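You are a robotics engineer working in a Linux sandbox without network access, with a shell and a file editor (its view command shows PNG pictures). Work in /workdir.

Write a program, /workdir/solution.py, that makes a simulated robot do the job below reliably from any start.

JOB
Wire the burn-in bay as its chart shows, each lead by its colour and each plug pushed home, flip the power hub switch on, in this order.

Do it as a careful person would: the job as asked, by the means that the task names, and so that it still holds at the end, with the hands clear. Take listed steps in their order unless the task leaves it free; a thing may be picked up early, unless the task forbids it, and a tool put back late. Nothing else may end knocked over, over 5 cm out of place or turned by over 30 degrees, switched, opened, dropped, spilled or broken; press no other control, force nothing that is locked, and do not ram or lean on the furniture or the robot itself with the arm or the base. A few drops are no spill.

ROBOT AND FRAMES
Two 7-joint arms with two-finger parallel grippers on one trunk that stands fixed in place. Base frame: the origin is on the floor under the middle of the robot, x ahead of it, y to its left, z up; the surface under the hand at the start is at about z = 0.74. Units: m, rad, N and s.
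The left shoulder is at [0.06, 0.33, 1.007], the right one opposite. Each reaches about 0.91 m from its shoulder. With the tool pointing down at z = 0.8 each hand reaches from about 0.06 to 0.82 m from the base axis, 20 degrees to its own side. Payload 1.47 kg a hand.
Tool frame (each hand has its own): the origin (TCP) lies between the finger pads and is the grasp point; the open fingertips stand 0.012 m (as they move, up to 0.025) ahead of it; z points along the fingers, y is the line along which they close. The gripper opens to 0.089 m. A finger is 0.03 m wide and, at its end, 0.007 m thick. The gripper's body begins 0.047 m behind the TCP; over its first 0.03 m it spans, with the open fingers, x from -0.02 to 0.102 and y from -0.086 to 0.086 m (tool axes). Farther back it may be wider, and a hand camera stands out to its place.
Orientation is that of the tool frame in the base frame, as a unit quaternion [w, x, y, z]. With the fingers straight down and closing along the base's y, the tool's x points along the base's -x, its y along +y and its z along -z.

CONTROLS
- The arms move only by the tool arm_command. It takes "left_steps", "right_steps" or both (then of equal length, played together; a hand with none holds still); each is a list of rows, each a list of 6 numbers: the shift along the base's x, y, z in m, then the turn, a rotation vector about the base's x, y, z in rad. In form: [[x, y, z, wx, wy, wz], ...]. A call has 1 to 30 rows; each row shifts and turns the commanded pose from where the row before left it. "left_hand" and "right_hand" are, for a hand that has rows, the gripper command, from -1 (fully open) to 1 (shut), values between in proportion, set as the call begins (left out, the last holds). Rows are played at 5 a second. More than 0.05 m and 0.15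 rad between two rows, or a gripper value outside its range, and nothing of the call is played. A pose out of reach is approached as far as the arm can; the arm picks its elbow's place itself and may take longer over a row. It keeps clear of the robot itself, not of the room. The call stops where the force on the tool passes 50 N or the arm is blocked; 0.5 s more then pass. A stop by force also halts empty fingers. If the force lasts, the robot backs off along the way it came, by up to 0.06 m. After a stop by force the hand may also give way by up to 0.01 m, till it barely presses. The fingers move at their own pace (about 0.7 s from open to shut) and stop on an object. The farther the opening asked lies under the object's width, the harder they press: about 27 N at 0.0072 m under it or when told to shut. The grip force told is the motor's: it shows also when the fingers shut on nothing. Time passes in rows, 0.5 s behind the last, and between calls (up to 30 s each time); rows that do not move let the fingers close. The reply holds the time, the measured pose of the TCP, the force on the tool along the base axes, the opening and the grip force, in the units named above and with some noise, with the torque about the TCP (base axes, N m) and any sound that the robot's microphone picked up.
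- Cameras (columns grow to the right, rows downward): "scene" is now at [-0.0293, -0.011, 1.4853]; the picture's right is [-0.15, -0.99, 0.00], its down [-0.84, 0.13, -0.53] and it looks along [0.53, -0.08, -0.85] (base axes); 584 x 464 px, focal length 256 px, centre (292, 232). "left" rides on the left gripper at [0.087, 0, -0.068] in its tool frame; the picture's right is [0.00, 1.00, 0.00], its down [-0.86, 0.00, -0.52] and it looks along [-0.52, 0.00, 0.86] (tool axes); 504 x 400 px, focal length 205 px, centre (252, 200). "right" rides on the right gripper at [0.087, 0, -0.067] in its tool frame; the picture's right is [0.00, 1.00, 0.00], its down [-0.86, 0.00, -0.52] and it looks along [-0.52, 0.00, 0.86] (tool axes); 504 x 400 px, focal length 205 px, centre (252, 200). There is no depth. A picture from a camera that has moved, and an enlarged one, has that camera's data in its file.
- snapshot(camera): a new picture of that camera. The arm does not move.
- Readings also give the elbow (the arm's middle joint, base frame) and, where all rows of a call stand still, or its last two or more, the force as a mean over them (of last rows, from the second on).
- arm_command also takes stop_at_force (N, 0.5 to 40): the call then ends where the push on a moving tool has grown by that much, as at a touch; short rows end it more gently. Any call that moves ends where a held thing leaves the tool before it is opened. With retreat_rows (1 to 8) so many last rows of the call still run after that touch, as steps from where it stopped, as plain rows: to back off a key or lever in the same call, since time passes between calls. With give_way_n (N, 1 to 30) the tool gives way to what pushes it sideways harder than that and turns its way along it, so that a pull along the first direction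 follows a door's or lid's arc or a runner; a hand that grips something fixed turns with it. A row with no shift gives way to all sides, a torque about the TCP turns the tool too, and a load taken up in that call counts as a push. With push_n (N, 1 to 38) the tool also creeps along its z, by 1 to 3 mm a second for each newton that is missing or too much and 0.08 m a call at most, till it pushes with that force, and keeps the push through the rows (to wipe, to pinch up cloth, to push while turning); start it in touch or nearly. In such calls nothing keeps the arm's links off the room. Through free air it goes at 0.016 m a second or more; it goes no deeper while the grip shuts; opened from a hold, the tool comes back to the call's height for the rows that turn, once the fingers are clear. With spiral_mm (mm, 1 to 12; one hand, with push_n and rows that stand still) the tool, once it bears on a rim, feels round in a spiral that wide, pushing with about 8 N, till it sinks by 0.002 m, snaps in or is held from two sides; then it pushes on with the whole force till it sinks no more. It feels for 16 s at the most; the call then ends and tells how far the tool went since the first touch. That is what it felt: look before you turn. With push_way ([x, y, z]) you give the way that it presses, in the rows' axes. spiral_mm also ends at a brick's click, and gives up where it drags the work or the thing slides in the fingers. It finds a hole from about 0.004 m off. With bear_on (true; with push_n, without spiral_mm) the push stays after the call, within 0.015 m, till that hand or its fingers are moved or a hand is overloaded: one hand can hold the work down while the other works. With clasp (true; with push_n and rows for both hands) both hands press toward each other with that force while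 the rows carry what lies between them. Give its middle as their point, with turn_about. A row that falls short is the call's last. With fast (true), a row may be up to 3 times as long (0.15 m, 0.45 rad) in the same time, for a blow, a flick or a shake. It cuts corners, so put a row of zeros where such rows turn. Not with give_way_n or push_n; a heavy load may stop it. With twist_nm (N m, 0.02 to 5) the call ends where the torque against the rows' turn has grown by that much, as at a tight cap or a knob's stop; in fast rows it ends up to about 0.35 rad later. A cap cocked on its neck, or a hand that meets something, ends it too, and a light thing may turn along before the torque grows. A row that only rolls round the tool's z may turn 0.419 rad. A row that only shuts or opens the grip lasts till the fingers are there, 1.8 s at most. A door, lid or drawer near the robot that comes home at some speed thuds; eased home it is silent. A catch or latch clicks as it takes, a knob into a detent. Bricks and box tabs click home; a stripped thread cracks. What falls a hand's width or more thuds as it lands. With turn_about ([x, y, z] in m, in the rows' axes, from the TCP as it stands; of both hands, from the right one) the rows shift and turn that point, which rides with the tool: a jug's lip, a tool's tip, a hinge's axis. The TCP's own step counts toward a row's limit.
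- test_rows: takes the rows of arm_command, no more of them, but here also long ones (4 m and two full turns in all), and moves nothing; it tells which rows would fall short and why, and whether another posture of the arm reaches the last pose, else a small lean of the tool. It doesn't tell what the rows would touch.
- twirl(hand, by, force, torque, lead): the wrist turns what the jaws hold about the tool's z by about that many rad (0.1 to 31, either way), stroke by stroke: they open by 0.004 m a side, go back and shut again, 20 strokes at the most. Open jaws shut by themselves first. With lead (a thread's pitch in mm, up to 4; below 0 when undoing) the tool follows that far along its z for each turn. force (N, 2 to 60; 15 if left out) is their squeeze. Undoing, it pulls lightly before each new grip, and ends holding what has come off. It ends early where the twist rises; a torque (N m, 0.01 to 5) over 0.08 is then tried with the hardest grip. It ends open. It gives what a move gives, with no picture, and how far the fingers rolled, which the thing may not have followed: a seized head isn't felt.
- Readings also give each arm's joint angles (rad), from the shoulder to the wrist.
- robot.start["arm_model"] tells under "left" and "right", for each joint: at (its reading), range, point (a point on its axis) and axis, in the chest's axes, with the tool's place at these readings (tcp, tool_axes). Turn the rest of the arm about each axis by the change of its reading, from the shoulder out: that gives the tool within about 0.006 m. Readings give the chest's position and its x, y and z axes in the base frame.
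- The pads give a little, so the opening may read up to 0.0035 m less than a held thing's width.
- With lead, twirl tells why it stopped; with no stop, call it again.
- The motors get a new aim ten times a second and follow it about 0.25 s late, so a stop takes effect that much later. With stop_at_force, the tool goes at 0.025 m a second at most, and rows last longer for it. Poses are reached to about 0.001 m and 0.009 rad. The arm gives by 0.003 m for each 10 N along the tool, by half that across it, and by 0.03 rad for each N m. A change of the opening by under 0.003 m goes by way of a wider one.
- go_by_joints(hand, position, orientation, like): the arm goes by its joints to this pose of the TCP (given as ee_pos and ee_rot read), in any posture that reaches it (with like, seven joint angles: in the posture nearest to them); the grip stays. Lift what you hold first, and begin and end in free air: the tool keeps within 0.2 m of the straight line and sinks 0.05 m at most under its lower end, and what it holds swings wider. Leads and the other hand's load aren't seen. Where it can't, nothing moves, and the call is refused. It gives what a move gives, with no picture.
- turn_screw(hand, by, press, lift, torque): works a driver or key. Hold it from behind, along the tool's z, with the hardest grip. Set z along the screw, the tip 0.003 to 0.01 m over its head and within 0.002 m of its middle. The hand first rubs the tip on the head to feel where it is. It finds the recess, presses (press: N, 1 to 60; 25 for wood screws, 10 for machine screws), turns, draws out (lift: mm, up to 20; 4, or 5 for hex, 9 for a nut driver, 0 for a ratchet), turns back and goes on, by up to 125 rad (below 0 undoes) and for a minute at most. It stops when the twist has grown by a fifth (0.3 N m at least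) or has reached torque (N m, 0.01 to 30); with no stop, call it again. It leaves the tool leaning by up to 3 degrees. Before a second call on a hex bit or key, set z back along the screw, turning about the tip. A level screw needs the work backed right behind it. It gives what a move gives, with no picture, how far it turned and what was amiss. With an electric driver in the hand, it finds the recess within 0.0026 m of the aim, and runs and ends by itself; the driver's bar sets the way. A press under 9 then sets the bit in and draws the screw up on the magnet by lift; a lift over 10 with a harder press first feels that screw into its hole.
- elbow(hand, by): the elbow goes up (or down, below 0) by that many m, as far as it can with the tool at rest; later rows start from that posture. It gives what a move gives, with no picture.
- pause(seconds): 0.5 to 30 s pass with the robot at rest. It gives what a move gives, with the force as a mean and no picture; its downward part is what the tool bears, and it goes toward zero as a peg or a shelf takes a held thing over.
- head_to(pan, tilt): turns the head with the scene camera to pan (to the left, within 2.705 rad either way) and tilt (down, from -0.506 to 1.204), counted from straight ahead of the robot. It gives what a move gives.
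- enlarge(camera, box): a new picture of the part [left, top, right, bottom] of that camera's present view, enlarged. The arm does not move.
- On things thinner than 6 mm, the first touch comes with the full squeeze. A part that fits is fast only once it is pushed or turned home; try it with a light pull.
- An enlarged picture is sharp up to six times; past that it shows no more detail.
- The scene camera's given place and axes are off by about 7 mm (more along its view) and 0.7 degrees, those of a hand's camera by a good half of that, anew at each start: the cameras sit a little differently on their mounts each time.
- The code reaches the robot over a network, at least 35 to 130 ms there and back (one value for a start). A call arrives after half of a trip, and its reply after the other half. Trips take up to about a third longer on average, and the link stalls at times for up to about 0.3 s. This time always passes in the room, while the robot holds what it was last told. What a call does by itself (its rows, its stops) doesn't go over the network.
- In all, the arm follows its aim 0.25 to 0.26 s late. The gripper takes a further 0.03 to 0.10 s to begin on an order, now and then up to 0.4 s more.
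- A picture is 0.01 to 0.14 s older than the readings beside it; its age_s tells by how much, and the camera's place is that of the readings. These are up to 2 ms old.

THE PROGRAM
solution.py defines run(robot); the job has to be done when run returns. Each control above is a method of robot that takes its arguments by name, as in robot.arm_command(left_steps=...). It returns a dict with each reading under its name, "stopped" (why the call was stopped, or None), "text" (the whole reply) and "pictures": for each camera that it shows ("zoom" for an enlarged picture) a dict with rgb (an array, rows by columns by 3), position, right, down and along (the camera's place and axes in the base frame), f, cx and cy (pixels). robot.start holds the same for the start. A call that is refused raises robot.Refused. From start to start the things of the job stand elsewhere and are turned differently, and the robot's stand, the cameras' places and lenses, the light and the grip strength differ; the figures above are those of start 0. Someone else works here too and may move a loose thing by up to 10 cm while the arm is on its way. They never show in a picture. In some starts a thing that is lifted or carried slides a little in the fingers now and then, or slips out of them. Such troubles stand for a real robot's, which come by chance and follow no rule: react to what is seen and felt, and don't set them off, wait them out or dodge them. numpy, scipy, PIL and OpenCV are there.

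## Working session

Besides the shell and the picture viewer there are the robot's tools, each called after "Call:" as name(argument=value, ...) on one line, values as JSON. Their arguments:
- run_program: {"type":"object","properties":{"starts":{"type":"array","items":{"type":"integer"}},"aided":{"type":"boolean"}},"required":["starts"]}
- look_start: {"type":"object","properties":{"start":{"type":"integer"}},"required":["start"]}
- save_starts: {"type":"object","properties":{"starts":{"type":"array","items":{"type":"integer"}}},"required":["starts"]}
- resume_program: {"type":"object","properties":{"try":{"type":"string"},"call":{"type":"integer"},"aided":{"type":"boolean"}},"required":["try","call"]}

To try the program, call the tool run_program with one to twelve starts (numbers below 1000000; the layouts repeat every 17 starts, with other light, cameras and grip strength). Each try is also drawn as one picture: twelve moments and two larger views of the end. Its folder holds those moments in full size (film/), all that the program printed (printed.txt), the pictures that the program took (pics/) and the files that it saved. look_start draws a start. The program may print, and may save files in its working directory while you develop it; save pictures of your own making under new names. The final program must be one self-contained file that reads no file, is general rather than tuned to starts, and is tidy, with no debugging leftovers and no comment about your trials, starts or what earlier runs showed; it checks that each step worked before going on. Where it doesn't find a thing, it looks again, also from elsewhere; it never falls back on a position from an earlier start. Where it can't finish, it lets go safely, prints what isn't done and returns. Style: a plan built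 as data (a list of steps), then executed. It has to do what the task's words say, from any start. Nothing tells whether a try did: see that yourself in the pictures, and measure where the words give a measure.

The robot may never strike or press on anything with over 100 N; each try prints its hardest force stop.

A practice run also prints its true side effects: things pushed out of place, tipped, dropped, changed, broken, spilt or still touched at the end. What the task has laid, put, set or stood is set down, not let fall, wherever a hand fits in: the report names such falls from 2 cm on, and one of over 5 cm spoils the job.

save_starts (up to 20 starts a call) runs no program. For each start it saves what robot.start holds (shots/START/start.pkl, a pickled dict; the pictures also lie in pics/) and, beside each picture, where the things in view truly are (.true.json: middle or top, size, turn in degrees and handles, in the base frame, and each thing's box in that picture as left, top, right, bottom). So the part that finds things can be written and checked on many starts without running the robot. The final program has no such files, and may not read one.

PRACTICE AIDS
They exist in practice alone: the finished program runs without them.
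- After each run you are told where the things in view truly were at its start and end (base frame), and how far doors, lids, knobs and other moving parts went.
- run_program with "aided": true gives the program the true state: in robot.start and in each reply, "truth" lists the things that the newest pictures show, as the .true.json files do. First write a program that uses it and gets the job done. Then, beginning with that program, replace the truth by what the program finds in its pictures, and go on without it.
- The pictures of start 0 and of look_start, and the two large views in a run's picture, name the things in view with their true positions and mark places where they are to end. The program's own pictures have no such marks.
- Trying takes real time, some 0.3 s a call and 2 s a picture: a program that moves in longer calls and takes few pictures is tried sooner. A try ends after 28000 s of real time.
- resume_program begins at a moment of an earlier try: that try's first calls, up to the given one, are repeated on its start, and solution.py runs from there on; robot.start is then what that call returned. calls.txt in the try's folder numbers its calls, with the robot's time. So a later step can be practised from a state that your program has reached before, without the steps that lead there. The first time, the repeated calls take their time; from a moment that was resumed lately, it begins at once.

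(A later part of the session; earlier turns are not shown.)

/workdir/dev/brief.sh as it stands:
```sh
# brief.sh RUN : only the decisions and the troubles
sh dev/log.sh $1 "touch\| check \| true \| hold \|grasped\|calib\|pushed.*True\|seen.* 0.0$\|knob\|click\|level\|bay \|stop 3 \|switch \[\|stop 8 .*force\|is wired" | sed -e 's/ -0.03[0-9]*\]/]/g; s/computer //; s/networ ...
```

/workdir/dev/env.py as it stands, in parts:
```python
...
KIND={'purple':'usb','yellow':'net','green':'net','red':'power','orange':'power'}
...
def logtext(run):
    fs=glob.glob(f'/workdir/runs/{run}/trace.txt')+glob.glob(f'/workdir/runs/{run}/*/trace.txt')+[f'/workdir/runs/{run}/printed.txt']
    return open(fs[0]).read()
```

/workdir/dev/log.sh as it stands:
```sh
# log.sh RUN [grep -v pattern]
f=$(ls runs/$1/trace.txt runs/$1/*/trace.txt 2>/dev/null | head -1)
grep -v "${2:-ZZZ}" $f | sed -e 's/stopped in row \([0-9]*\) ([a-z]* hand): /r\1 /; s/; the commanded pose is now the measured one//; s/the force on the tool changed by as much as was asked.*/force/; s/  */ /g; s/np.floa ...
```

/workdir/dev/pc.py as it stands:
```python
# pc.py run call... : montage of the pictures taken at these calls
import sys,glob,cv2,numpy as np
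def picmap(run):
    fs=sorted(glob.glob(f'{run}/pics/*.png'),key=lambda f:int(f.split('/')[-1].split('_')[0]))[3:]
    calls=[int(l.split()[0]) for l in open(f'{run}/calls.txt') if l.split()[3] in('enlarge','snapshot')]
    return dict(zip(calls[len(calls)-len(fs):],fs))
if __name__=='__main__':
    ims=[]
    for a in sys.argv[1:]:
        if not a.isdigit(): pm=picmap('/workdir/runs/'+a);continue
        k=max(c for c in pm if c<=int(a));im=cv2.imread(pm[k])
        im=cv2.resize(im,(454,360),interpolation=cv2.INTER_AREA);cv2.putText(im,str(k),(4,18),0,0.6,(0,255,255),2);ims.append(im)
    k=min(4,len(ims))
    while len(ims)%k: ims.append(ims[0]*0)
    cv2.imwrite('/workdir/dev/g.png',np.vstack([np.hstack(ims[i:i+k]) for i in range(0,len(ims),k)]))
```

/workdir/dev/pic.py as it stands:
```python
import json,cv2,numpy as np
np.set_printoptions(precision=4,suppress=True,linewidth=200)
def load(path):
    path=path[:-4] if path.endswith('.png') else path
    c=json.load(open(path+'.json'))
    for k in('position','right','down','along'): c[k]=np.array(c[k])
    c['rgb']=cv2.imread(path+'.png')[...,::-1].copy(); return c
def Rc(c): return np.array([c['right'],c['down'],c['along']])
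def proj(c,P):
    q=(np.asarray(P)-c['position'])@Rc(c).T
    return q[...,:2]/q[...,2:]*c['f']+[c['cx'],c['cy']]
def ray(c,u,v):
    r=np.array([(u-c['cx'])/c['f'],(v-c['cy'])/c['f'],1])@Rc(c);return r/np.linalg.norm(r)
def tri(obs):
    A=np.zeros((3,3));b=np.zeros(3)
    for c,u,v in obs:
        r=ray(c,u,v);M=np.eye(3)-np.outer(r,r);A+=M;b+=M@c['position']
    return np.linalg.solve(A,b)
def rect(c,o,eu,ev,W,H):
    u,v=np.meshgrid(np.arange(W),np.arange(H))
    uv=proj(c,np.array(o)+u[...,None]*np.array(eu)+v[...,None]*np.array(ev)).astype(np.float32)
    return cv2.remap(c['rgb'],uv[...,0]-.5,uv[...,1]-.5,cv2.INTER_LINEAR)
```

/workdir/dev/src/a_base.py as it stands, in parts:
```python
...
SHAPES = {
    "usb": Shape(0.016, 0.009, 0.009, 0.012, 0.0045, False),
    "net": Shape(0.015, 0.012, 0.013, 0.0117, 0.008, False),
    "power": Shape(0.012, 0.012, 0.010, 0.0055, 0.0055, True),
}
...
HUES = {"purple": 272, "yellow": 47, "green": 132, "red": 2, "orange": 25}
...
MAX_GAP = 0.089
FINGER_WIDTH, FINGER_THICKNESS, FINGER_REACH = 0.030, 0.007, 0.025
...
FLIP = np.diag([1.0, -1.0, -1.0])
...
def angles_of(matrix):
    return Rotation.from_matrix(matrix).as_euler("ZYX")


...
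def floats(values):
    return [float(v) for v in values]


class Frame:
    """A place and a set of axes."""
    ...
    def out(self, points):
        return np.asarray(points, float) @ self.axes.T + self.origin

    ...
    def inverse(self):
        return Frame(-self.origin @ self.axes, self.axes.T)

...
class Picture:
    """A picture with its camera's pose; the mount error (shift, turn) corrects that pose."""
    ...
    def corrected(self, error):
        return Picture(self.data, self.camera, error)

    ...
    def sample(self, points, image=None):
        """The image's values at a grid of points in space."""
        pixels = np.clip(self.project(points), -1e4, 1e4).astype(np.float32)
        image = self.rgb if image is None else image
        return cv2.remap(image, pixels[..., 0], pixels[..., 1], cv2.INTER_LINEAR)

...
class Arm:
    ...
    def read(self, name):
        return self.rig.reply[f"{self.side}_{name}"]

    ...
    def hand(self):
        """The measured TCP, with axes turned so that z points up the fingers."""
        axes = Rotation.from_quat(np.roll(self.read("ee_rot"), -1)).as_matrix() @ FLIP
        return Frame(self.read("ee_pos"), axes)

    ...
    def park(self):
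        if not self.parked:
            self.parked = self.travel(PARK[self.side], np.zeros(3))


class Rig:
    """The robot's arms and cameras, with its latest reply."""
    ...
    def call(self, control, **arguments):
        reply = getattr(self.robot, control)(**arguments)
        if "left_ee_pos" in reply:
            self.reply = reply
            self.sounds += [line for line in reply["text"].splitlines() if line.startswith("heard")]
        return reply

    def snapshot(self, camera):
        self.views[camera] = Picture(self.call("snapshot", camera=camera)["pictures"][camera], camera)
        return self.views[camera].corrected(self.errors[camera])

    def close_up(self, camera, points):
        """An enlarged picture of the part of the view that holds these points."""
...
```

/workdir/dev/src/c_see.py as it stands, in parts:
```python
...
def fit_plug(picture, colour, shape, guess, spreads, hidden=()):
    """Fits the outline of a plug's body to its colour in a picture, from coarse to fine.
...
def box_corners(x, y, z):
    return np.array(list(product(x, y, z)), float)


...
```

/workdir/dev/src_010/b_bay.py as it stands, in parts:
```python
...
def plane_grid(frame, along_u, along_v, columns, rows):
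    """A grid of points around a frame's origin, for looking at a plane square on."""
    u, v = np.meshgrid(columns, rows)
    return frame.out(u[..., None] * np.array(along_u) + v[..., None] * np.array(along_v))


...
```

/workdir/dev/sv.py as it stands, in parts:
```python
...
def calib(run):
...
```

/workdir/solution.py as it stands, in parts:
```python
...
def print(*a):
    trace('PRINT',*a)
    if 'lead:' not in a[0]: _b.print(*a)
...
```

View /workdir/dev/g.png

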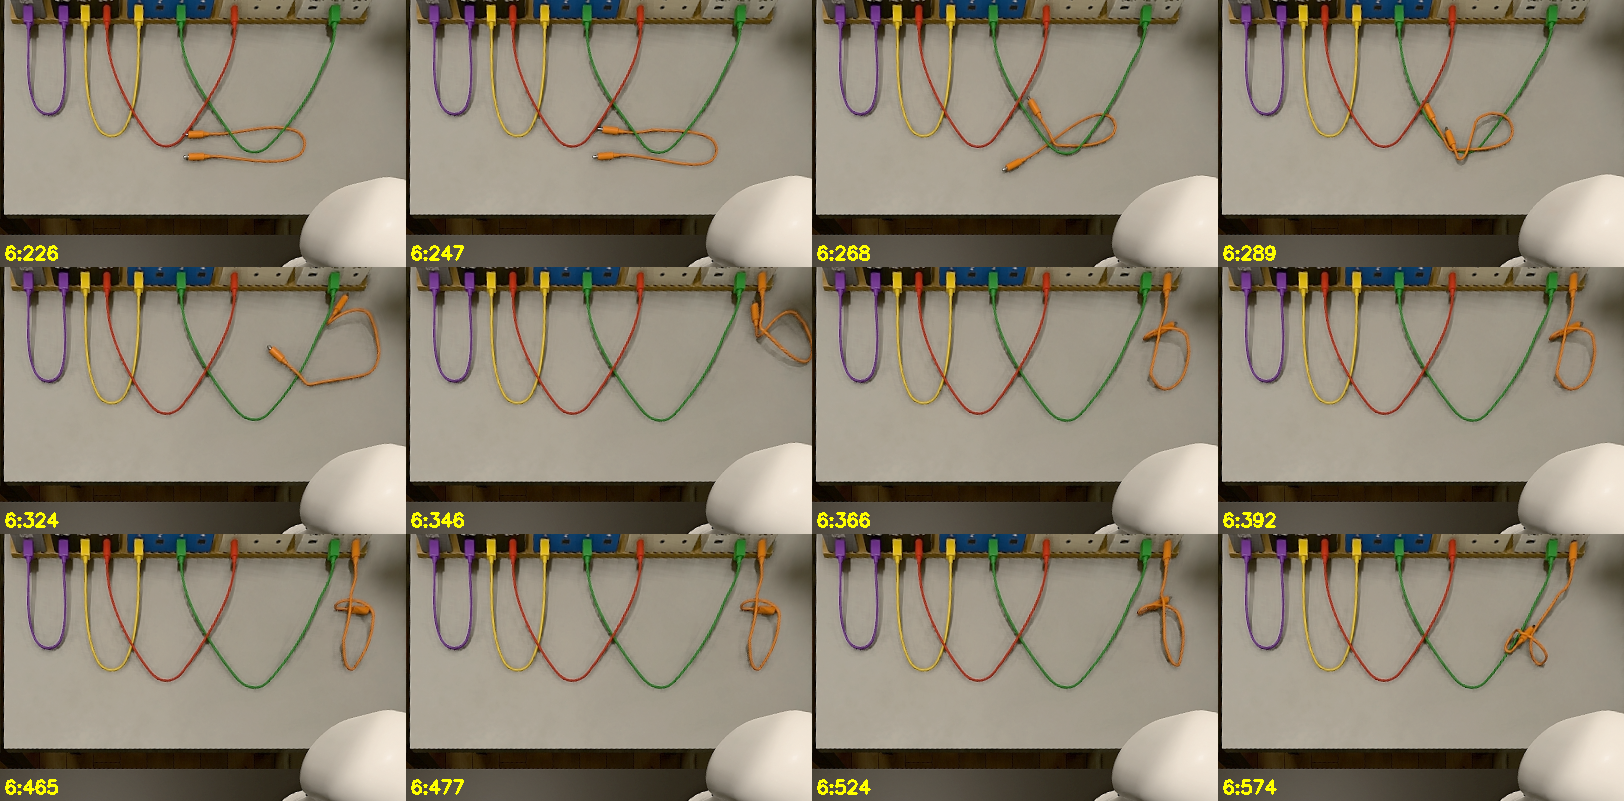

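```bash
cd /workdir && for s in 3 8 9 10 11; do echo == $s; sh dev/brief.sh 014_start$s | grep -v "spare\|pinch 0.00[23]"; done
```

```text
== 3
49 purple 2 [-0.083 0.094] -79.914 dock USB left 0
71 purple 3 [-0.112 0.292] -94.914 black USB left 0
93 yellow 5 [-0.111 0.162] -59.914 black NET left 0
115 yellow 3 [-0.182 0.14] -69.914 switch 1 left 0
137 green 3 [-0.062 -0.073] 85.086 white NET right 0
159 green 2 [-0.102 -0.071] 85.086 switch 3 right 0
181 red 2 [-0.271 0.125] -124.914 black 12 V left 0
203 red 2 [-0.284 0.171] -94.914 hub A right 0
225 orange 3 [-0.194 -0.017] 70.086 white 12 V right 0
228 seen [0.349 -0.198 0.746] 68.42 [0.023 0.029] 0.04
228 tow 0.062 [-0.218 -0.078] 69.1 right [-0.2 -0.07] 69.1312
246 orange 3 [-0.172 -0.01] 65.086 white 12 V right 0
249 seen [0.371 -0.19 0.746] 67.1469 [0.018 0.029] 0.043
249 tow 0.066 [-0.201 -0.074] 68.4 right [-0.18 -0.07] 68.4282
267 orange 4 [-0.152 -0.005] 70.086 white 12 V right 0
270 seen [0.392 -0.187 0.746] 67.5252 [0.023 0.027] 0.051
270 tow 0.074 [-0.182 -0.077] 66.266 right [-0.16 -0.07] 66.266
288 orange 4 [-0.131 0.001] 75.086 white 12 V right 0
291 seen [0.414 -0.18 0.746] 68.3091 [0.023 0.027] 0.073
291 tow 0.094 [-0.168 -0.089] 64.5 right [-0.16 -0.07] 64.5817
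309 orange 5 [-0.073 -0.07] -29.914 hub C right 0
331 orange 6 [-0.232 0.066] 90.086 white 12 V right 0
334 seen [0.311 -0.117 0.746] 94.6574 [0.023 0.029] 0.085
342 stop 5.0 r10 force
342 orange lead: the plug was held back or lost on the way
343 stop 4 r11 force
348 orange 4 [-0.23 0.021] 115.086 white 12 V right 0
351 seen [0.315 -0.16 0.746] 114.6729 [0.018 0.029] 0.045
387 stop 4.0 r2 force
388 stop 5.0 r1 force
390 stop 4.0 r4 force
391 stop 5.0 r2 force
== 8
49 purple 3 [-0.093 0.199] -114.9 dock USB left 0
71 purple 3 [-0.121 0.311] -99.9 black USB left 0
93 yellow 5 [-0.054 0.113] -89.9 black NET left 0
115 yellow 6 [-0.123 0.144] -109.9 switch 1 left 0
137 green 2 [-0.075 0.021] 110.0 white NET right 0
137 tow 0.258 [-0.024 -0.22] 50.8 right [-0.28 -0.22] 50.8745
154 green 4 [-0.079 -0.042] 30.0 white NET right 0
176 green 4 [-0.14 -0.05] 45.0 switch 3 right 0
198 red 2 [-0.277 0.141] -84.9 black 12 V left 0
204 stop 5 r5 force
220 red 1 [-0.304 0.143] -99.9 hub A right 0
243 orange 3 [-0.251 0.083] 110.0 white 12 V right 0
265 orange 2 [-0.276 0.031] 110.0 hub C right 0
== 9
49 purple 2 [-0.06 0.252] -69.9 dock USB left 0
71 purple 1 [-0.109 0.261] -59.9 black USB left 0
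93 yellow 2 [-0.226 0.105] -84.9 black NET left 0
115 yellow 1 [-0.267 0.118] -94.9 switch 1 right 0
137 green 3 [-0.065 0.176] 75.0 white NET right 0
137 tow 0.11 [-0.051 0.056] 83.6 right [-0.12 0.05] 83.6868
140 green lead: the cable is not where it was
143 green 2 [-0.065 0.176] 75.0 white NET right 0
143 tow 0.126 [-0.052 0.04] 84.4 right [-0.08 0.05] 106.9164
149 stop 5 r5 force
150 pinch 0.0 [0.595 -0.19 0.77 ] 56.7741 -0.0015
154 green 3 [-0.065 0.176] 75.0 white NET right 0
176 green 2 [-0.035 0.14] 80.0 switch 3 right 0
176 tow 0.31 [-0.052 -0.174] 17.7 right [-0.16 -0.16] 17.7883
193 green 3 [-0.057 0.101] 65.0 switch 3 right 0
215 red 2 [-0.208 0.172] -99.9 black 12 V left 0
237 red 1 [-0.324 0.206] -109.9 hub A right 0
260 orange 3 [-0.264 0.042] 110.0 white 12 V right 0
282 orange 4 [-0.292 0.003] 115.0 hub C right 0
== 10
52 purple 3 [-0.068 0.162] -90.1 dock USB left 0
74 purple 4 [-0.09 0.306] -90.1 black USB left 0
96 yellow 3 [-0.16 0.266] -60.1 black NET left 0
118 yellow 3 [-0.211 0.216] -70.1 switch 1 left 0
140 green 2 [-0.09 0.065] 69.8 white NET right 0
163 green 1 [-0.133 0.041] 64.8 switch 3 right 0
185 red 3 [-0.271 0.206] -135.1 black 12 V left 0
207 red 3 [-0.176 0.179] -135.1 hub A left 0
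223 pushed [-5.073 2.595 -1.303] False
233 orange 4 [-0.221 -0.064] 44.8 white 12 V right 0
247 orange lead: the plug is not between the fingers
253 orange 3 [-0.089 -0.171] 4.8 white 12 V right 0
266 orange lead: the plug is not between the fingers
267 stop 4 r9 force
272 orange 3 [-0.25 -0.031] 69.8 white 12 V right 0
295 orange 2 [-0.022 -0.181] -0.1 hub C right 0
295 tow 0.082 [-0.105 -0.167] -18.7 right [-0.2 -0.13] -18.7333
303 stop 5.0 r4 force
309 orange 2 [-0.022 -0.181] 9.8 hub C right 1
309 tow 0.074 [-0.098 -0.195] 10.3 right [-0.18 -0.16] 10.3652
326 orange 3 [-0.072 -0.248] -30.1 hub C right 0
326 tow 0.054 [-0.121 -0.219] 148.4 right [-0.18 -0.13] 148.4554
344 orange 9 [-0.128 -0.188] -45.1 hub C right 0
== 11
49 purple 2 [-0.091 0.143] -70.1 dock USB left 0
71 purple 1 [-0.125 0.222] -70.1 black USB left 0
93 yellow 2 [-0.191 0.229] -65.1 black NET left 0
99 stop 5 r3 force
99 yellow lead: the fingers came down on something
103 yellow 2 [-0.211 0.213] -70.1 black NET left 0
109 stop 5 r4 force
109 yellow lead: the fingers came down on something
113 yellow 2 [-0.191 0.229] -65.1 black NET left 1
119 stop 5 r3 force
119 yellow lead: the fingers came down on something
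123 yellow 2 [-0.211 0.213] -70.1 black NET left 1
129 stop 5 r3 force
129 yellow lead: the fingers came down on something
133 yellow 2 [-0.191 0.229] -65.1 black NET left 2
133 tow 0.054 [-0.214 0.282] -70.8 left [-0.2 0.29] -70.8853
150 yellow 2 [-0.208 0.211] -60.1 black NET left 2
150 tow 0.054 [-0.236 0.262] -61.1 left [-0.22 0.26] -61.1106
167 yellow 2 [-0.16 0.216] -65.1 black NET left 0
189 yellow 2 [-0.182 0.178] -80.1 switch 1 left 0
211 green 3 [-0.077 -0.034] 94.8 white NET right 0
233 green 3 [-0.115 -0.045] 89.8 switch 3 right 0
255 red 4 [-0.252 0.18] -75.1 black 12 V left 0
277 red 1 [-0.299 0.156] -100.1 hub A right 0
300 orange 3 [-0.221 0.058] 74.8 white 12 V right 0
322 orange 2 [-0.265 0.053] 109.8 hub C right 0
```

```bash
cd /workdir && for s in 12 13 14 15 16; do echo == $s; sh dev/brief.sh 014_start$s | grep -v "spare\|pinch 0.00[23]"; done
```

```text
== 12
49 purple 3 [-0.099 0.176] -120.1 dock USB left 0
71 purple 4 [-0.116 0.306] -95.1 black USB left 0
93 yellow 5 [-0.105 0.103] -90.1 black NET left 0
115 yellow 5 [-0.15 0.122] -95.1 switch 1 left 0
137 green 4 [-0.021 -0.029] 109.8 white NET right 0
137 tow 0.094 [-0.052 -0.137] 70.2 right [-0.1 -0.13] 70.2584
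144 pinch 0.0011 [0.545 -0.318 0.767] 60.7534 -0.001
152 green 4 [-0.096 -0.194] -120.1 switch 3 right 0
152 tow 0.054 [-0.052 -0.074] 53.4 right [-0.14 -0.07] 53.4825
170 green 4 [-0.109 0.01] 84.8 white NET right 0
192 green 2 [-0.021 -0.02] 69.8 switch 3 right 0
192 tow 0.078 [-0.059 -0.092] 50.7 right [-0.14 -0.1] 50.7895
209 green 4 [-0.109 -0.02] 104.8 switch 3 right 0
231 red 3 [-0.26 0.205] -70.1 black 12 V left 0
253 red 1 [-0.309 0.167] -105.1 hub A right 0
276 orange 2 [-0.273 0.128] 124.8 white 12 V right 0
298 orange 3 [-0.248 0.014] 99.8 hub C right 0
== 13
52 purple 2 [-0.072 0.219] -60.0 dock USB left 0
74 purple 1 [-0.108 0.201] -60.0 black USB left 0
80 stop 5 r5 force
82 stop 4.0 r2 the held thing left the tool; the commanded pose is now the 
83 stop 5.0 r1 force
88 purple 1 [-0.111 0.203] -70.0 black USB left 1
110 yellow 5 [-0.094 0.126] -115.0 black NET left 0
110 tow 0.058 [-0.049 0.164] -47.9 left [-0.1 0.17] -47.9631
121 stop 5.0 r5 force
122 stop 4 r3 force
127 yellow 4 [-0.085 0.106] -100.0 black NET left 0
143 pushed [-0.278 1.24 1.994] False
146 again [3.022 0.64 2.594] True
152 yellow 2 [-0.128 0.162] -135.0 switch 1 left 0
174 green 2 [-0.071 0.034] 69.9 white NET right 0
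196 green 1 [-0.129 -0.016] 34.9 switch 3 right 0
218 red 6 [-0.297 0.209] -75.0 black 12 V left 0
224 stop 5 r2 force
224 red lead: the fingers came down on something
228 red 5 [-0.297 0.208] -75.0 black 12 V left 1
234 stop 5 r4 force
234 red lead: the fingers came down on something
238 red 5 [-0.297 0.208] -75.0 black 12 V left 2
238 tow 0.058 [-0.313 0.268] -78.3 left [-0.26 0.26] -78.3918
255 red 2 [-0.246 0.201] -75.0 black 12 V left 0
277 red 2 [-0.322 0.175] -110.0 hub A right 0
300 orange 4 [-0.26 0.131] 74.9 white 12 V right 0
322 orange 2 [-0.276 0.062] 114.9 hub C right 0
== 14
52 purple 3 [-0.052 0.165] -85.1 dock USB left 0
74 purple 4 [-0.081 0.311] -85.1 black USB left 0
96 yellow 3 [-0.088 0.137] -75.1 black NET left 0
118 yellow 2 [-0.136 0.163] -60.1 switch 1 left 0
140 green 3 [-0.138 -0.001] 69.8 white NET right 0
162 green 3 [-0.173 -0.02] 79.8 switch 3 right 0
184 red 2 [-0.271 0.187] -75.1 black 12 V left 0
206 red 1 [-0.321 0.178] -110.1 hub A left 0
228 orange 3 [-0.207 -0.046] 99.8 white 12 V right 0
231 seen [0.337 -0.228 0.746] 98.1516 [0.023 0.029] 0.052
231 tow 0.082 [-0.195 -0.132] -79.1 right [-0.2 -0.13] -101.6712
249 orange 3 [-0.17 -0.051] 74.8 white 12 V right 0
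271 orange 4 [-0.285 -0.042] 109.8 hub C right 0
== 15
49 purple 4 [-0.078 0.271] -120.1 dock USB left 0
49 tow 0.198 [-0.036 0.419] 23.8 left [-0.28 0.41] 23.8614
55 stop 5 r5 force
56 pinch 0.0001 [0.509 0.239 0.769] 58.8885 0.001
60 purple 6 [-0.079 0.273] -120.1 dock USB left 0
60 tow 0.222 [-0.052 0.403] 66.3 left [-0.24 0.44] 66.3629
77 purple 2 [-0.084 0.344] -55.1 dock USB left 0
99 purple 2 [-0.244 0.306] -130.1 black USB left 0
121 yellow 4 [-0.131 0.139] -120.1 black NET left 0
143 yellow 4 [-0.144 0.175] -85.1 switch 1 left 0
165 green 5 [-0.024 -0.033] 119.8 white NET right 0
165 tow 0.118 [-0.052 -0.166] 55.9 right [-0.1 -0.16] 55.9117
176 ELBOW arm_command [0.074 -0.358 1.301] [0.441 -0.285 0.872]
185 green 4 [-0.094 -0.045] 109.8 white NET right 0
185 tow 0.166 [-0.053 -0.191] 67.8 right [-0.26 -0.19] 67.8754
204 green 4 [-0.144 -0.087] 79.8 white NET right 0
210 stop 5 r3 force
210 green lead: the fingers came down on something
214 green 4 [-0.163 -0.075] 74.8 white NET right 0
220 stop 5 r3 force
220 green lead: the fingers came down on something
224 green 4 [-0.144 -0.088] 79.8 white NET right 1
230 stop 5 r2 force
230 green lead: the fingers came down on something
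234 green 4 [-0.163 -0.075] 74.8 white NET right 1
240 stop 5 r2 force
240 green lead: the fingers came down on something
244 green 4 [-0.144 -0.087] 79.8 white NET right 2
244 tow 0.054 [-0.161 -0.141] 47.4 right [-0.16 -0.16] 47.4236
261 green 2 [-0.133 -0.107] 74.8 white NET right 0
283 green 2 [-0.114 -0.028] 79.8 switch 3 right 0
305 red 3 [-0.249 0.223] -80.1 black 12 V left 0
327 red 2 [-0.304 0.193] -105.1 hub A left 0
349 orange 3 [-0.25 0.117] 99.8 white 12 V right 0
372 orange 2 [-0.279 0.058] 114.8 hub C right 0
== 16
49 purple 3 [-0.021 0.215] -114.8 dock USB left 0
49 tow 0.126 [-0.05 0.36] -90.2 left [-0.1 0.35] -90.2354
52 purple lead: the cable is not where it was
55 purple 3 [-0.021 0.215] -114.8 dock USB left 0
55 tow 0.126 [-0.05 0.36] -89.7 left [-0.1 0.35] -89.7617
58 purple lead: the cable is not where it was
61 purple 3 [-0.021 0.215] -114.8 dock USB left 0
61 tow 0.194 [-0.033 0.391] 17.9 left [-0.26 0.44] 17.9132
67 stop 5 r5 force
68 pinch 0.0 [0.562 0.16 0.769] 59.2715 -0.0005
72 purple 3 [-0.057 0.237] -114.8 dock USB left 0
72 tow 0.114 [-0.051 0.349] -81.9 left [-0.1 0.35] -81.9035
75 purple lead: the cable is not where it was
78 purple 2 [-0.021 0.215] -114.8 dock USB left 1
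78 tow 0.198 [-0.037 0.391] 24.6 left [-0.28 0.38] 24.6324
85 pinch 0.0001 [0.558 0.16 0.768] 59.7508 -0.001
89 purple 3 [-0.061 0.24] -109.8 dock USB left 1
111 purple 3 [-0.013 0.339] -59.8 black USB left 0
111 tow 0.098 [-0.09 0.397] -14.0 left [-0.18 0.41] -14.0179
128 purple 1 [-0.037 0.365] -29.8 black USB left 2
128 tow 0.07 [-0.105 0.391] -8.8 left [-0.16 0.38] -8.8446
145 purple 2 [-0.085 0.335] -79.8 black USB left 0
154 stop 5.0 r3 force
154 purple lead: the plug was held back or lost on the way
155 stop 4 r11 force
160 purple 2 [-0.093 0.335] -84.8 black USB left 1
182 yellow 2 [-0.185 0.124] -84.8 black NET left 0
204 yellow 3 [-0.224 0.123] -89.8 switch 1 right 0
226 green 2 [-0.088 0.107] 55.1 white NET right 0
248 green 1 [-0.127 0.112] 55.1 switch 3 right 0
270 red 4 [-0.262 0.181] -69.8 black 12 V left 0
292 red 1 [-0.312 0.151] -104.8 hub A right 0
315 orange 3 [-0.255 0.056] 80.1 white 12 V right 0
329 orange lead: the plug is not between the fingers
335 orange 2 [-0.087 -0.172] -4.8 white 12 V right 0
358 orange 2 [-0.29 0.042] 115.1 hub C right 0
392 stop 4 r15 force
412 stop 18 r12 force
```

```bash
cd /workdir && cat > dev/t_geo.py <<'E'
exec(open('/workdir/dev/env.py').read())
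from pc import picmap
from sv import calib
ims=[]
for run,c in [a.split(',') for a in sys.argv[1:]]:
    bay,err=calib(run);pm=picmap('/workdir/runs/'+run);k=max(q for q in pm if q<=int(c));f=pm[k]
    cam='scene' if 'scene' in f else None
    d=load(f[:-4]);
    if cam is None:
        line=[l for l in open(f'/workdir/runs/{run}/calls.txt') if l.split()[0]==str(k)][0];cam='left' if 'left' in line else 'right' if 'right' in line else 'scene'
    p=Picture(d,cam,err[cam])
    pts=plane_grid(Frame(bay.out([0,0,0]),bay.axes),[0,-1,0],[0,0,-1],np.arange(-0.45,0.22,0.0004),np.arange(-0.06,0.045,0.0004))
    im=(255*(p.sample(pts)/255)**0.7).astype(np.uint8)[...,::-1].copy()
    for z in (0.03,0.04,0.02): im[int((0.06-z)/0.0004),::6]=(0,0,255)
    ims.append(im)
cv2.imwrite('/workdir/dev/g.png',np.vstack(ims))
E
grep -n "enlarge" runs/014_start9/calls.txt | head -14 | cut -c1-120
```

```text
5:5 8.2 s enlarge
8:8 10.9 s enlarge
14:14 18.6 s enlarge
17:17 24.9 s enlarge
20:20 32.9 s enlarge
23:23 37.5 s enlarge
29:29 50.4 s enlarge
32:32 55.9 s enlarge
35:35 62.1 s enlarge
38:38 67.3 s enlarge
41:41 72.8 s enlarge
49:49 88.1 s enlarge
52:52 93.0 s enlarge
62:62 113.5 s enlarge
```

```bash
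cd /workdir && sed -i "s/        line=.*/        cam='scene' if k<10 else 'right' if k<25 else 'left'/" dev/t_geo.py && python dev/t_geo.py 014_start9,17 014_start9,20 014_start9,32 014_start9,35 014_start9,38
```

```text
(no output)
```

View /workdir/dev/g.png

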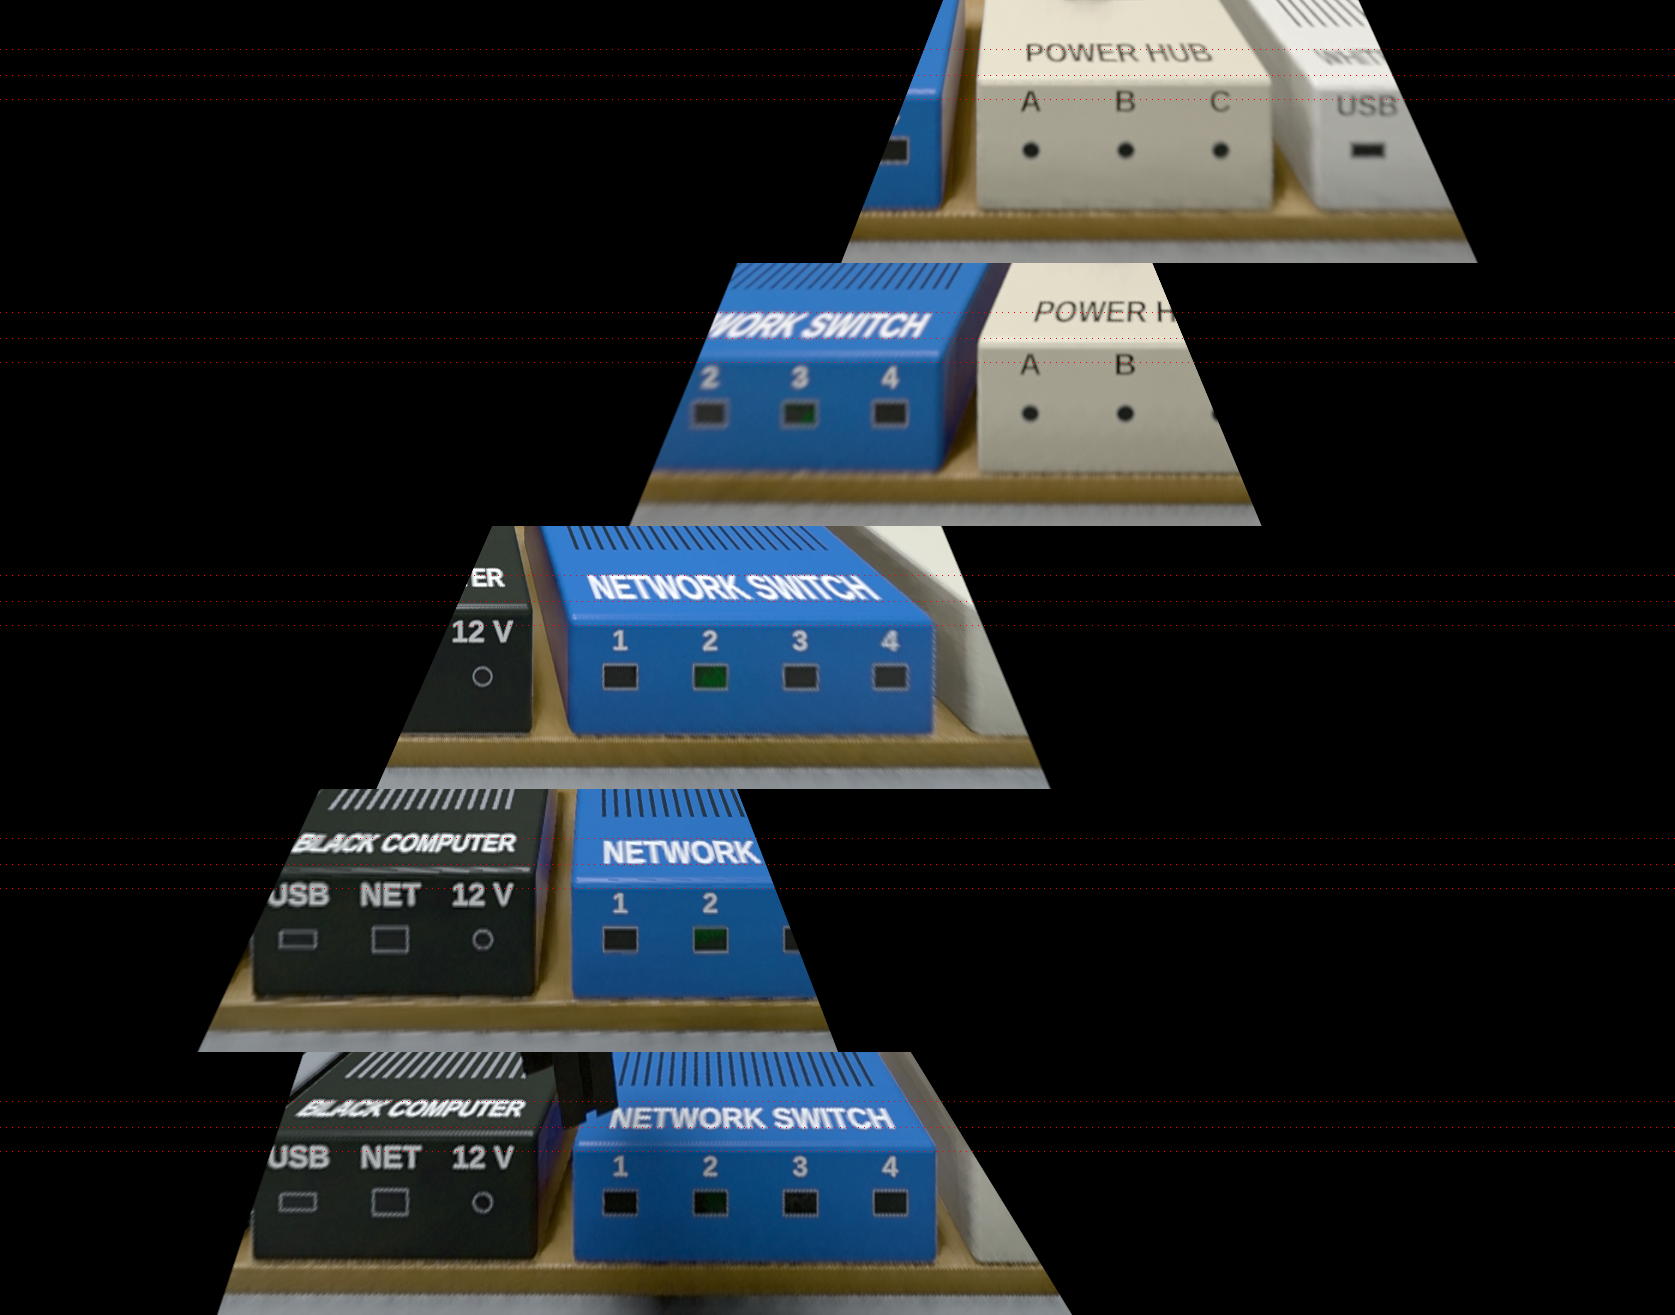

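```bash
cd /workdir && cat > dev/exp4.py <<'E'
def run(robot):
    rig=Rig(robot);L=rig.arms['left'];rig.arms['right'].park()
    rig.call('head_to',pan=0.0,tilt=0.9);rig.snapshot('scene')
    cam=rig.views['scene'].frame;spot=cam.out([0,0,0.45])
    for name,ang in (('a',[-np.pi/2,-np.pi/2,0]),):
        # hand z (up the fingers) along +y, hand x towards the camera or sideways
        for tag,xdir in (('y',cam.axes[:,2]),('x',np.cross(cam.axes[:,2],[0,1,0]))):
            z=np.array([0,1.,0]);x=xdir-z*(xdir@z);x/=np.linalg.norm(x)
            for sgn in (1,-1):
                R=np.array([sgn*x,np.cross(z,sgn*x),z]).T
                q=np.roll(Rotation.from_matrix(R@FLIP).as_quat(),1)
                try: rig.call('go_by_joints',hand='left',position=floats(spot),orientation=floats(q))
                except Exception as e: print(e);continue
                for gap in (0.014,0.026):
                    rig.call('arm_command',left_steps=[[0.0]*6]*5,left_hand=1-2*gap/MAX_GAP)
                    h=L.hand;p=rig.close_up('scene',h.out(box_corners((-0.09,0.09),(-0.09,0.09),(-0.03,0.09))))
                    u=[0,1,0] if tag=='y' else [1,0,0]
                    im=p.sample(plane_grid(h,u,[0,0,-1],np.arange(-0.11,0.11,0.0005),np.arange(-0.09,0.035,0.0005)))
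                    cv2.imwrite(f'g_{tag}_{int(gap*1000)}.png',im[...,::-1])
                break
E
cat dev/src/a_base.py dev/src/b_bay.py dev/src/c_see.py dev/exp4.py > solution.py
```

```text
(no output)
```

Call:
run_program(starts=[9], aided=true)

```text
start 9: the program ran to its end; ended at 19 s after 13 calls; force stops 0; side effects: none; picture: runs/015_start9/film.png
truly, at the start (base frame, m): purple usb lead middle [0.529, 0.117, 0.742]; purple plug middle [0.542, 0.022, 0.744], turned -160.0 degrees; purple plug middle [0.58, 0.035, 0.744], turned -160.0 degrees; yellow network lead middle [0.387, 0.002, 0.743]; yellow plug middle [0.377, -0.115, 0.746], turned -175.0 degrees; yellow plug middle [0.417, -0.113, 0.746], turned -175.0 degrees; green network lead middle [0.562, -0.213, 0.743]; green plug middle [0.575, -0.066, 0.746], turned -13.0 degrees; green plug middle [0.614, -0.074, 0.746], turned -13.0 degrees; red power lead middle [0.347, 0.13, 0.743]; red plug middle [0.33, -0.004, 0.746], turned -179.0 degrees; red plug middle [0.37, -0.004, 0.746], turned -179.0 degrees; orange power lead middle [0.408, -0.316, 0.743]; orange plug middle [0.348, -0.216, 0.746], turned 21.0 degrees; orange plug middle [0.386, -0.202, 0.746], turned 21.0 degrees; power hub switch middle [0.697, -0.222, 0.813], slid to 0.0 (shut 0.0, open 0.016)
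truly, at the end (base frame, m): purple usb lead middle [0.529, 0.117, 0.742]; purple plug middle [0.542, 0.022, 0.744], turned -160.0 degrees; purple plug middle [0.58, 0.035, 0.744], turned -160.0 degrees; yellow network lead middle [0.387, 0.002, 0.743]; yellow plug middle [0.377, -0.115, 0.746], turned -175.0 degrees; yellow plug middle [0.417, -0.113, 0.746], turned -175.0 degrees; green network lead middle [0.562, -0.213, 0.743]; green plug middle [0.575, -0.066, 0.746], turned -13.0 degrees; green plug middle [0.614, -0.074, 0.746], turned -13.0 degrees; red power lead middle [0.347, 0.13, 0.743]; red plug middle [0.33, -0.004, 0.746], turned -179.0 degrees; red plug middle [0.37, -0.004, 0.746], turned -179.0 degrees; orange power lead middle [0.408, -0.316, 0.743]; orange plug middle [0.348, -0.216, 0.746], turned 21.0 degrees; orange plug middle [0.386, -0.202, 0.746], turned 21.0 degrees; power hub switch middle [0.697, -0.222, 0.813], slid to 0.0 (shut 0.0, open 0.016)
truly, parts that move: power hub switch slides from 0 (shut) to 16 (open) mm: 0 at the start, 0 to 0 on the way, 0 at the end
```

```bash
cd /workdir && python - <<'E'
import cv2,glob,numpy as np
ims=[]
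for n in ('y_14','y_26','x_14'):
    f=glob.glob(f'runs/015_start9/**/g_{n}.png',recursive=True)[0];im=cv2.imread(f);im=(255*(im/255)**0.55).astype(np.uint8);im=cv2.resize(im,None,fx=1.4,fy=1.4,interpolation=cv2.INTER_CUBIC)
    for v in range(-100,101,20): im[::4,int((v+110)*2.8)]=(0,0,255)
    for z in range(-20,90,20): im[int((90-z)*2.8),::4]=(0,0,255);cv2.putText(im,str(z),(0,int((90-z)*2.8)),0,0.4,(0,255,255))
    ims.append(im)
cv2.imwrite('dev/g.png',np.hstack(ims))
E
```

```text
(no output)
```

View /workdir/dev/g.png

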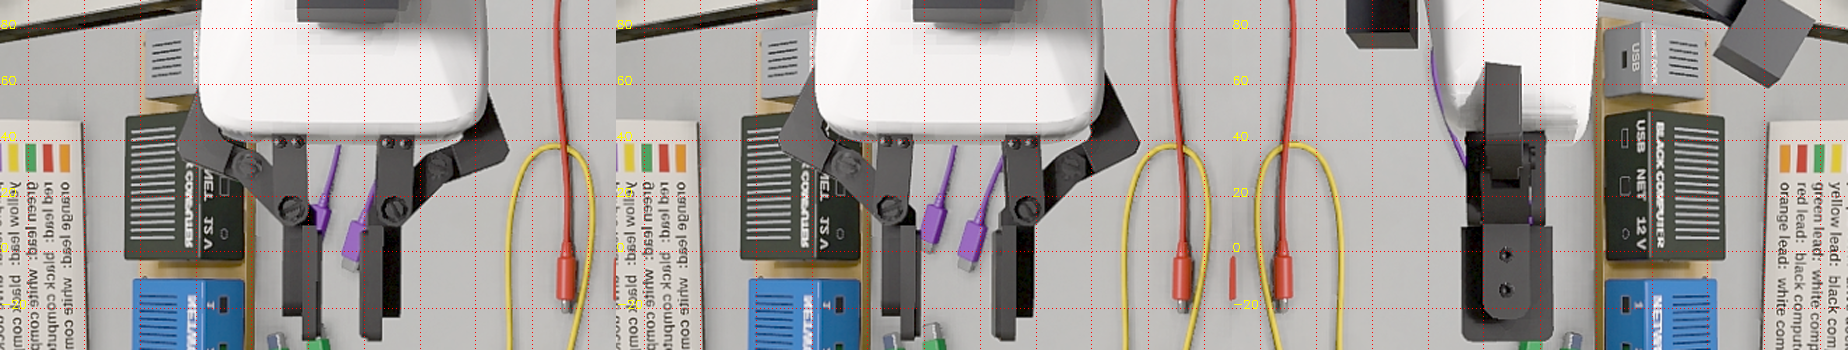

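```bash
cd /workdir && sh dev/log.sh 014_start10 | awk '$1>=218 && $1<=268' | cut -c1-130; sh dev/log.sh 014_start16 | awk '($1>=315 && $1<=335) || $1>=375' | cut -c1-130;  python dev/pc.py 014_start10 236 247 256 266 014_start16 318 329 349 014_start13 77
```

```text
220 true red plug [0.454 -0.143 0.78 ] -1 75 in hand [20.143 -0.623 -19.758]
220 hold [1.043 0.017 0.079] [-0.085 11.145 -0. ] 0.9813
222 touch [-8.173 0.495 -0.603] [0.2209, 0.1352, 1.1665]
223 pushed [-5.073 2.595 -1.303] False
226 touch [-9.618 0.886 4.527] [0.1853, 0.1338, 1.1895]
227 pushed [0.282 0.586 -0.573] True
233 orange 4 [-0.221 -0.064 -0.032] 44.8 white computer 12 V right 0
236 true orange plug [0.322 -0.242 0.746] 47 90 in hand [19.402 1.529 -113.402]
236 seen [0.321 -0.242 0.746] 46.8783 [0.023 0.027] 0.0
240 grasped 0.012 [18.497 -0. -20.822]
242 spare -0.3318 -0.295
247 true orange plug [0.452 -0.352 0.779] 0 90 in hand [19.06 0.32 -20.14]
247 hold [1.753 -0.001 1.718] [-0.51 2.038 0. ] 0.0
247 PRINT orange lead: the plug is not between the fingers
253 orange 3 [-0.089 -0.171 -0.032] 4.8 white computer 12 V right 0
256 true orange plug [0.453 -0.349 0.746] 7 90 in hand [16.238 1.049 -114.04 ]
256 seen [0.452 -0.35 0.746] 6.7802 [0.023 0.027] 0.0
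260 grasped 0.0122 [18.15 -0. -21.411]
266 true orange plug [0.453 -0.351 0.779] 0 90 in hand [19. -0.185 -21.299]
266 hold [2.082 0.18 1.593] [-0.957 2.122 0. ] 0.0
266 PRINT orange lead: the plug is not between the fingers
267 stop 4 r9 force
315 orange 3 [-0.255 0.056 -0.032] 80.1 white computer 12 V right 0
318 true orange plug [0.341 -0.172 0.746] 79 90 in hand [20.831 -2.021 -114.542]
318 seen [0.342 -0.172 0.746] 78.5864 [0.023 0.027] 0.0
322 grasped 0.0118 [17.731 0. -20.064]
324 spare -0.4143 -0.295
329 true orange plug [0.503 -0.401 0.777] 0 90 in hand [17.44 -0.045 -19.965]
329 hold [0.598 0.272 1.075] [-1.404 1.417 -0. ] 0.0
329 PRINT orange lead: the plug is not between the fingers
335 orange 2 [-0.087 -0.172 -0.032] -4.8 white computer 12 V right 0
380 check drive dock USB [-1.223 -0.303 -0.138] 0.9819
381 check black computer USB [0.416 1.248 0.015] 0.985
382 check black computer NET [0.324 0.533 0.045] 0.9768
383 check network switch 1 [0.23 -0.087 -0.247] 0.9818
384 check white computer NET [0.664 -0.276 -0.355] 0.9827
385 check network switch 3 [0.247 -0.225 -0.401] 0.9882
386 check black computer 12 V [0.176 0.403 0.057] 0.9818
387 check power hub A [-0.234 -0.136 -0.135] 0.9898
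388 check white computer 12 V [-0.324 0.233 0.094] 0.9693
389 check power hub C [-0.097 -0.204 0.103] 0.964
392 stop 4 r15 force
398 check drive dock USB [-3.44 -0.482 0.454] 0.9862
399 check black computer USB [0.275 1.288 0.059] 0.9846
400 check black computer NET [0.337 0.521 0.029] 0.9765
401 check network switch 1 [0.233 -0.079 -0.25 ] 0.9817
402 check white computer NET [0.666 -0.279 -0.371] 0.9823
403 check network switch 3 [0.247 -0.232 -0.403] 0.9883
404 check black computer 12 V [0.171 0.396 0.056] 0.9814
405 check power hub A [-0.221 -0.151 -0.134] 0.9899
406 check white computer 12 V [-0.332 0.238 0.088] 0.9693
407 check power hub C [-0.098 -0.213 0.108] 0.9642
412 stop 18 r12 force
418 check drive dock USB [-0.977 0.718 0.451] 0.9853
419 check black computer USB [0.158 1.324 0.076] 0.9849
420 check black computer NET [0.326 0.524 0.035] 0.9765
421 check network switch 1 [0.231 -0.083 -0.247] 0.9817
422 check white computer NET [0.652 -0.282 -0.376] 0.9824
423 check network switch 3 [0.263 -0.221 -0.402] 0.9882
424 check black computer 12 V [0.163 0.407 0.063] 0.9819
425 check power hub A [-0.182 -0.142 -0.142] 0.99
426 check white computer 12 V [-0.347 0.243 0.1 ] 0.9696
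427 check power hub C [-0.101 -0.199 0.1 ] 0.9639
428 knob 1994.7689 -0.0016
432 TEXT heard: click
432 switch [0. -0.016 0. ] ['heard: snap', 'heard: click'] [-0.6, 3.0, 0.1]
436 knob 1998.9832 0.0137
436 PRINT The bay is wired and the power hub is on.
```

View /workdir/dev/g.png

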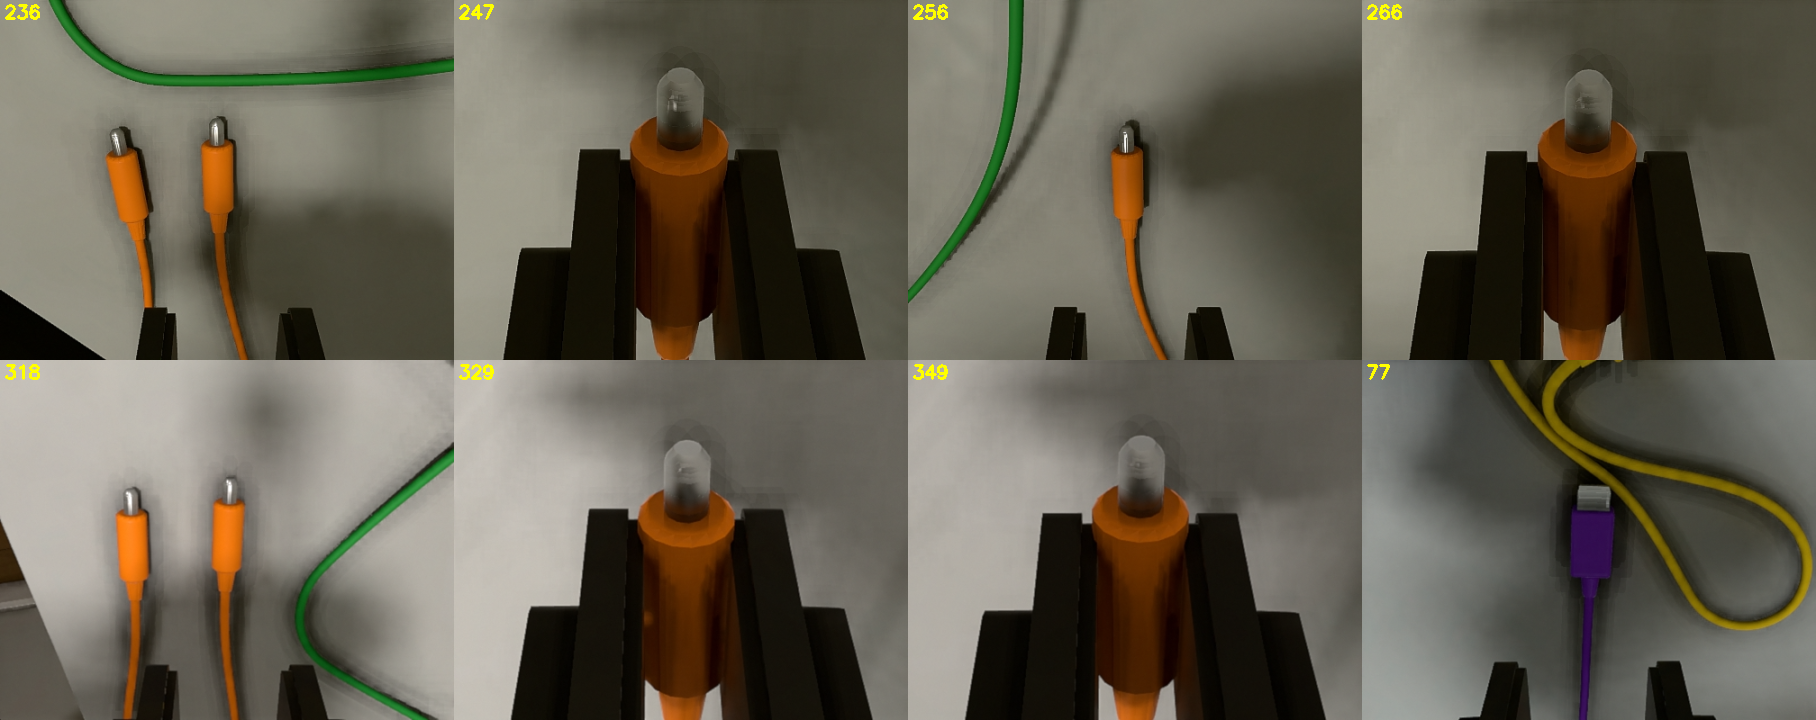

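```bash
cd /workdir && cat > dev/t_hold.py <<'E'
# offline test of the in-finger fit against the truth: t_hold.py run...
import re
exec(open('/workdir/dev/env.py').read())
from pc import picmap
from sv import calib
from multiprocessing import Pool
def one(run):
    out=[];st=run.split('start')[1]
    class R: start=pickle.load(open(f'/workdir/shots/{st}/start.pkl','rb'))
    rig=Rig(R());bay,err=calib(run);pm=picmap('/workdir/runs/'+run);L=logtext(run).splitlines();true=None
    for l in L:
        m=re.match(r'\[(\d+) \d+s\] (purple|yellow|green|red|orange) .* (left|right) \d+$',l)
        if m: col,side=m[2],m[3]
        m=re.match(r'\[(\d+) \d+s\] grasped (\S+) \[(.*)\]',l)
        if m: gap,held=float(m[2]),np.array(m[3].split(),float)/1000
        m=re.match(r'\[(\d+) \d+s\]   true (\w+) .* (\S+) in hand \[(.*)\]',l)
        if m and m[2]==col: true=np.array(m[4].split(),float);tilt=m[3]
        m=re.match(r'\[(\d+) \d+s\] hold',l)
        if m:
            p=Picture(load(pm[int(m[1])][:-4]),side);hand=p.frame@rig.mounts[side].inverse();p=p.corrected(err[side])
            fingers=[hand.out(box_corners((-FINGER_WIDTH/2,FINGER_WIDTH/2),(s*(gap/2-0.0007),s*0.03),(-FINGER_REACH,0.01))) for s in (-1,1)]
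            seen,filled=fit_plug(p,col,SHAPES[KIND[col]],hand@Frame(held,np.eye(3)),(0.002,0.0005,0.002,0.01,0.1),fingers)
            h=hand.inverse()@seen
            out.append((run,int(m[1]),col,round(float(filled),2),np.round(h.origin*1000-true,1),np.round(held*1000-true,1),round(np.degrees(angles_of(h.axes)[1]),1),tilt))
    return out
with Pool(8) as P: res=sum(P.map(one,sys.argv[1:]),[])
for c in HUES:
    e=np.array([r[4] for r in res if r[2]==c]);print(c,len(e),'mean',e.mean(0),'sd',e.std(0),'min filled',min(r[3] for r in res if r[2]==c))
for r in res:
    if r[3]<0.9 or np.abs(r[4]).max()>1.8 or abs(r[6])>5: print(*r)
E
nproc; time python dev/t_hold.py $(ls runs | grep 014_)
```

```text
2multiprocessing.pool.RemoteTraceback: 
"""
Traceback (most recent call last):
  File "/workdir/dev/t_hold.py", line 17, in one
    if m and m[2]==col: true=np.array(m[4].split(),float);tilt=m[3]
                   ^^^
UnboundLocalError: cannot access local variable 'col' where it is not associated with a value
"""

The above exception was the direct cause of the following exception:

Traceback (most recent call last):
  File "/workdir/dev/t_hold.py", line 26, in <module>
    with Pool(8) as P: res=sum(P.map(one,sys.argv[1:]),[])
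                               ~~~~~^^^^^^^^^^^^^^^^^^
UnboundLocalError: cannot access local variable 'col' where it is not associated with a value

real	0m46.443s
user	1m18.213s
sys	0m12.204s
```

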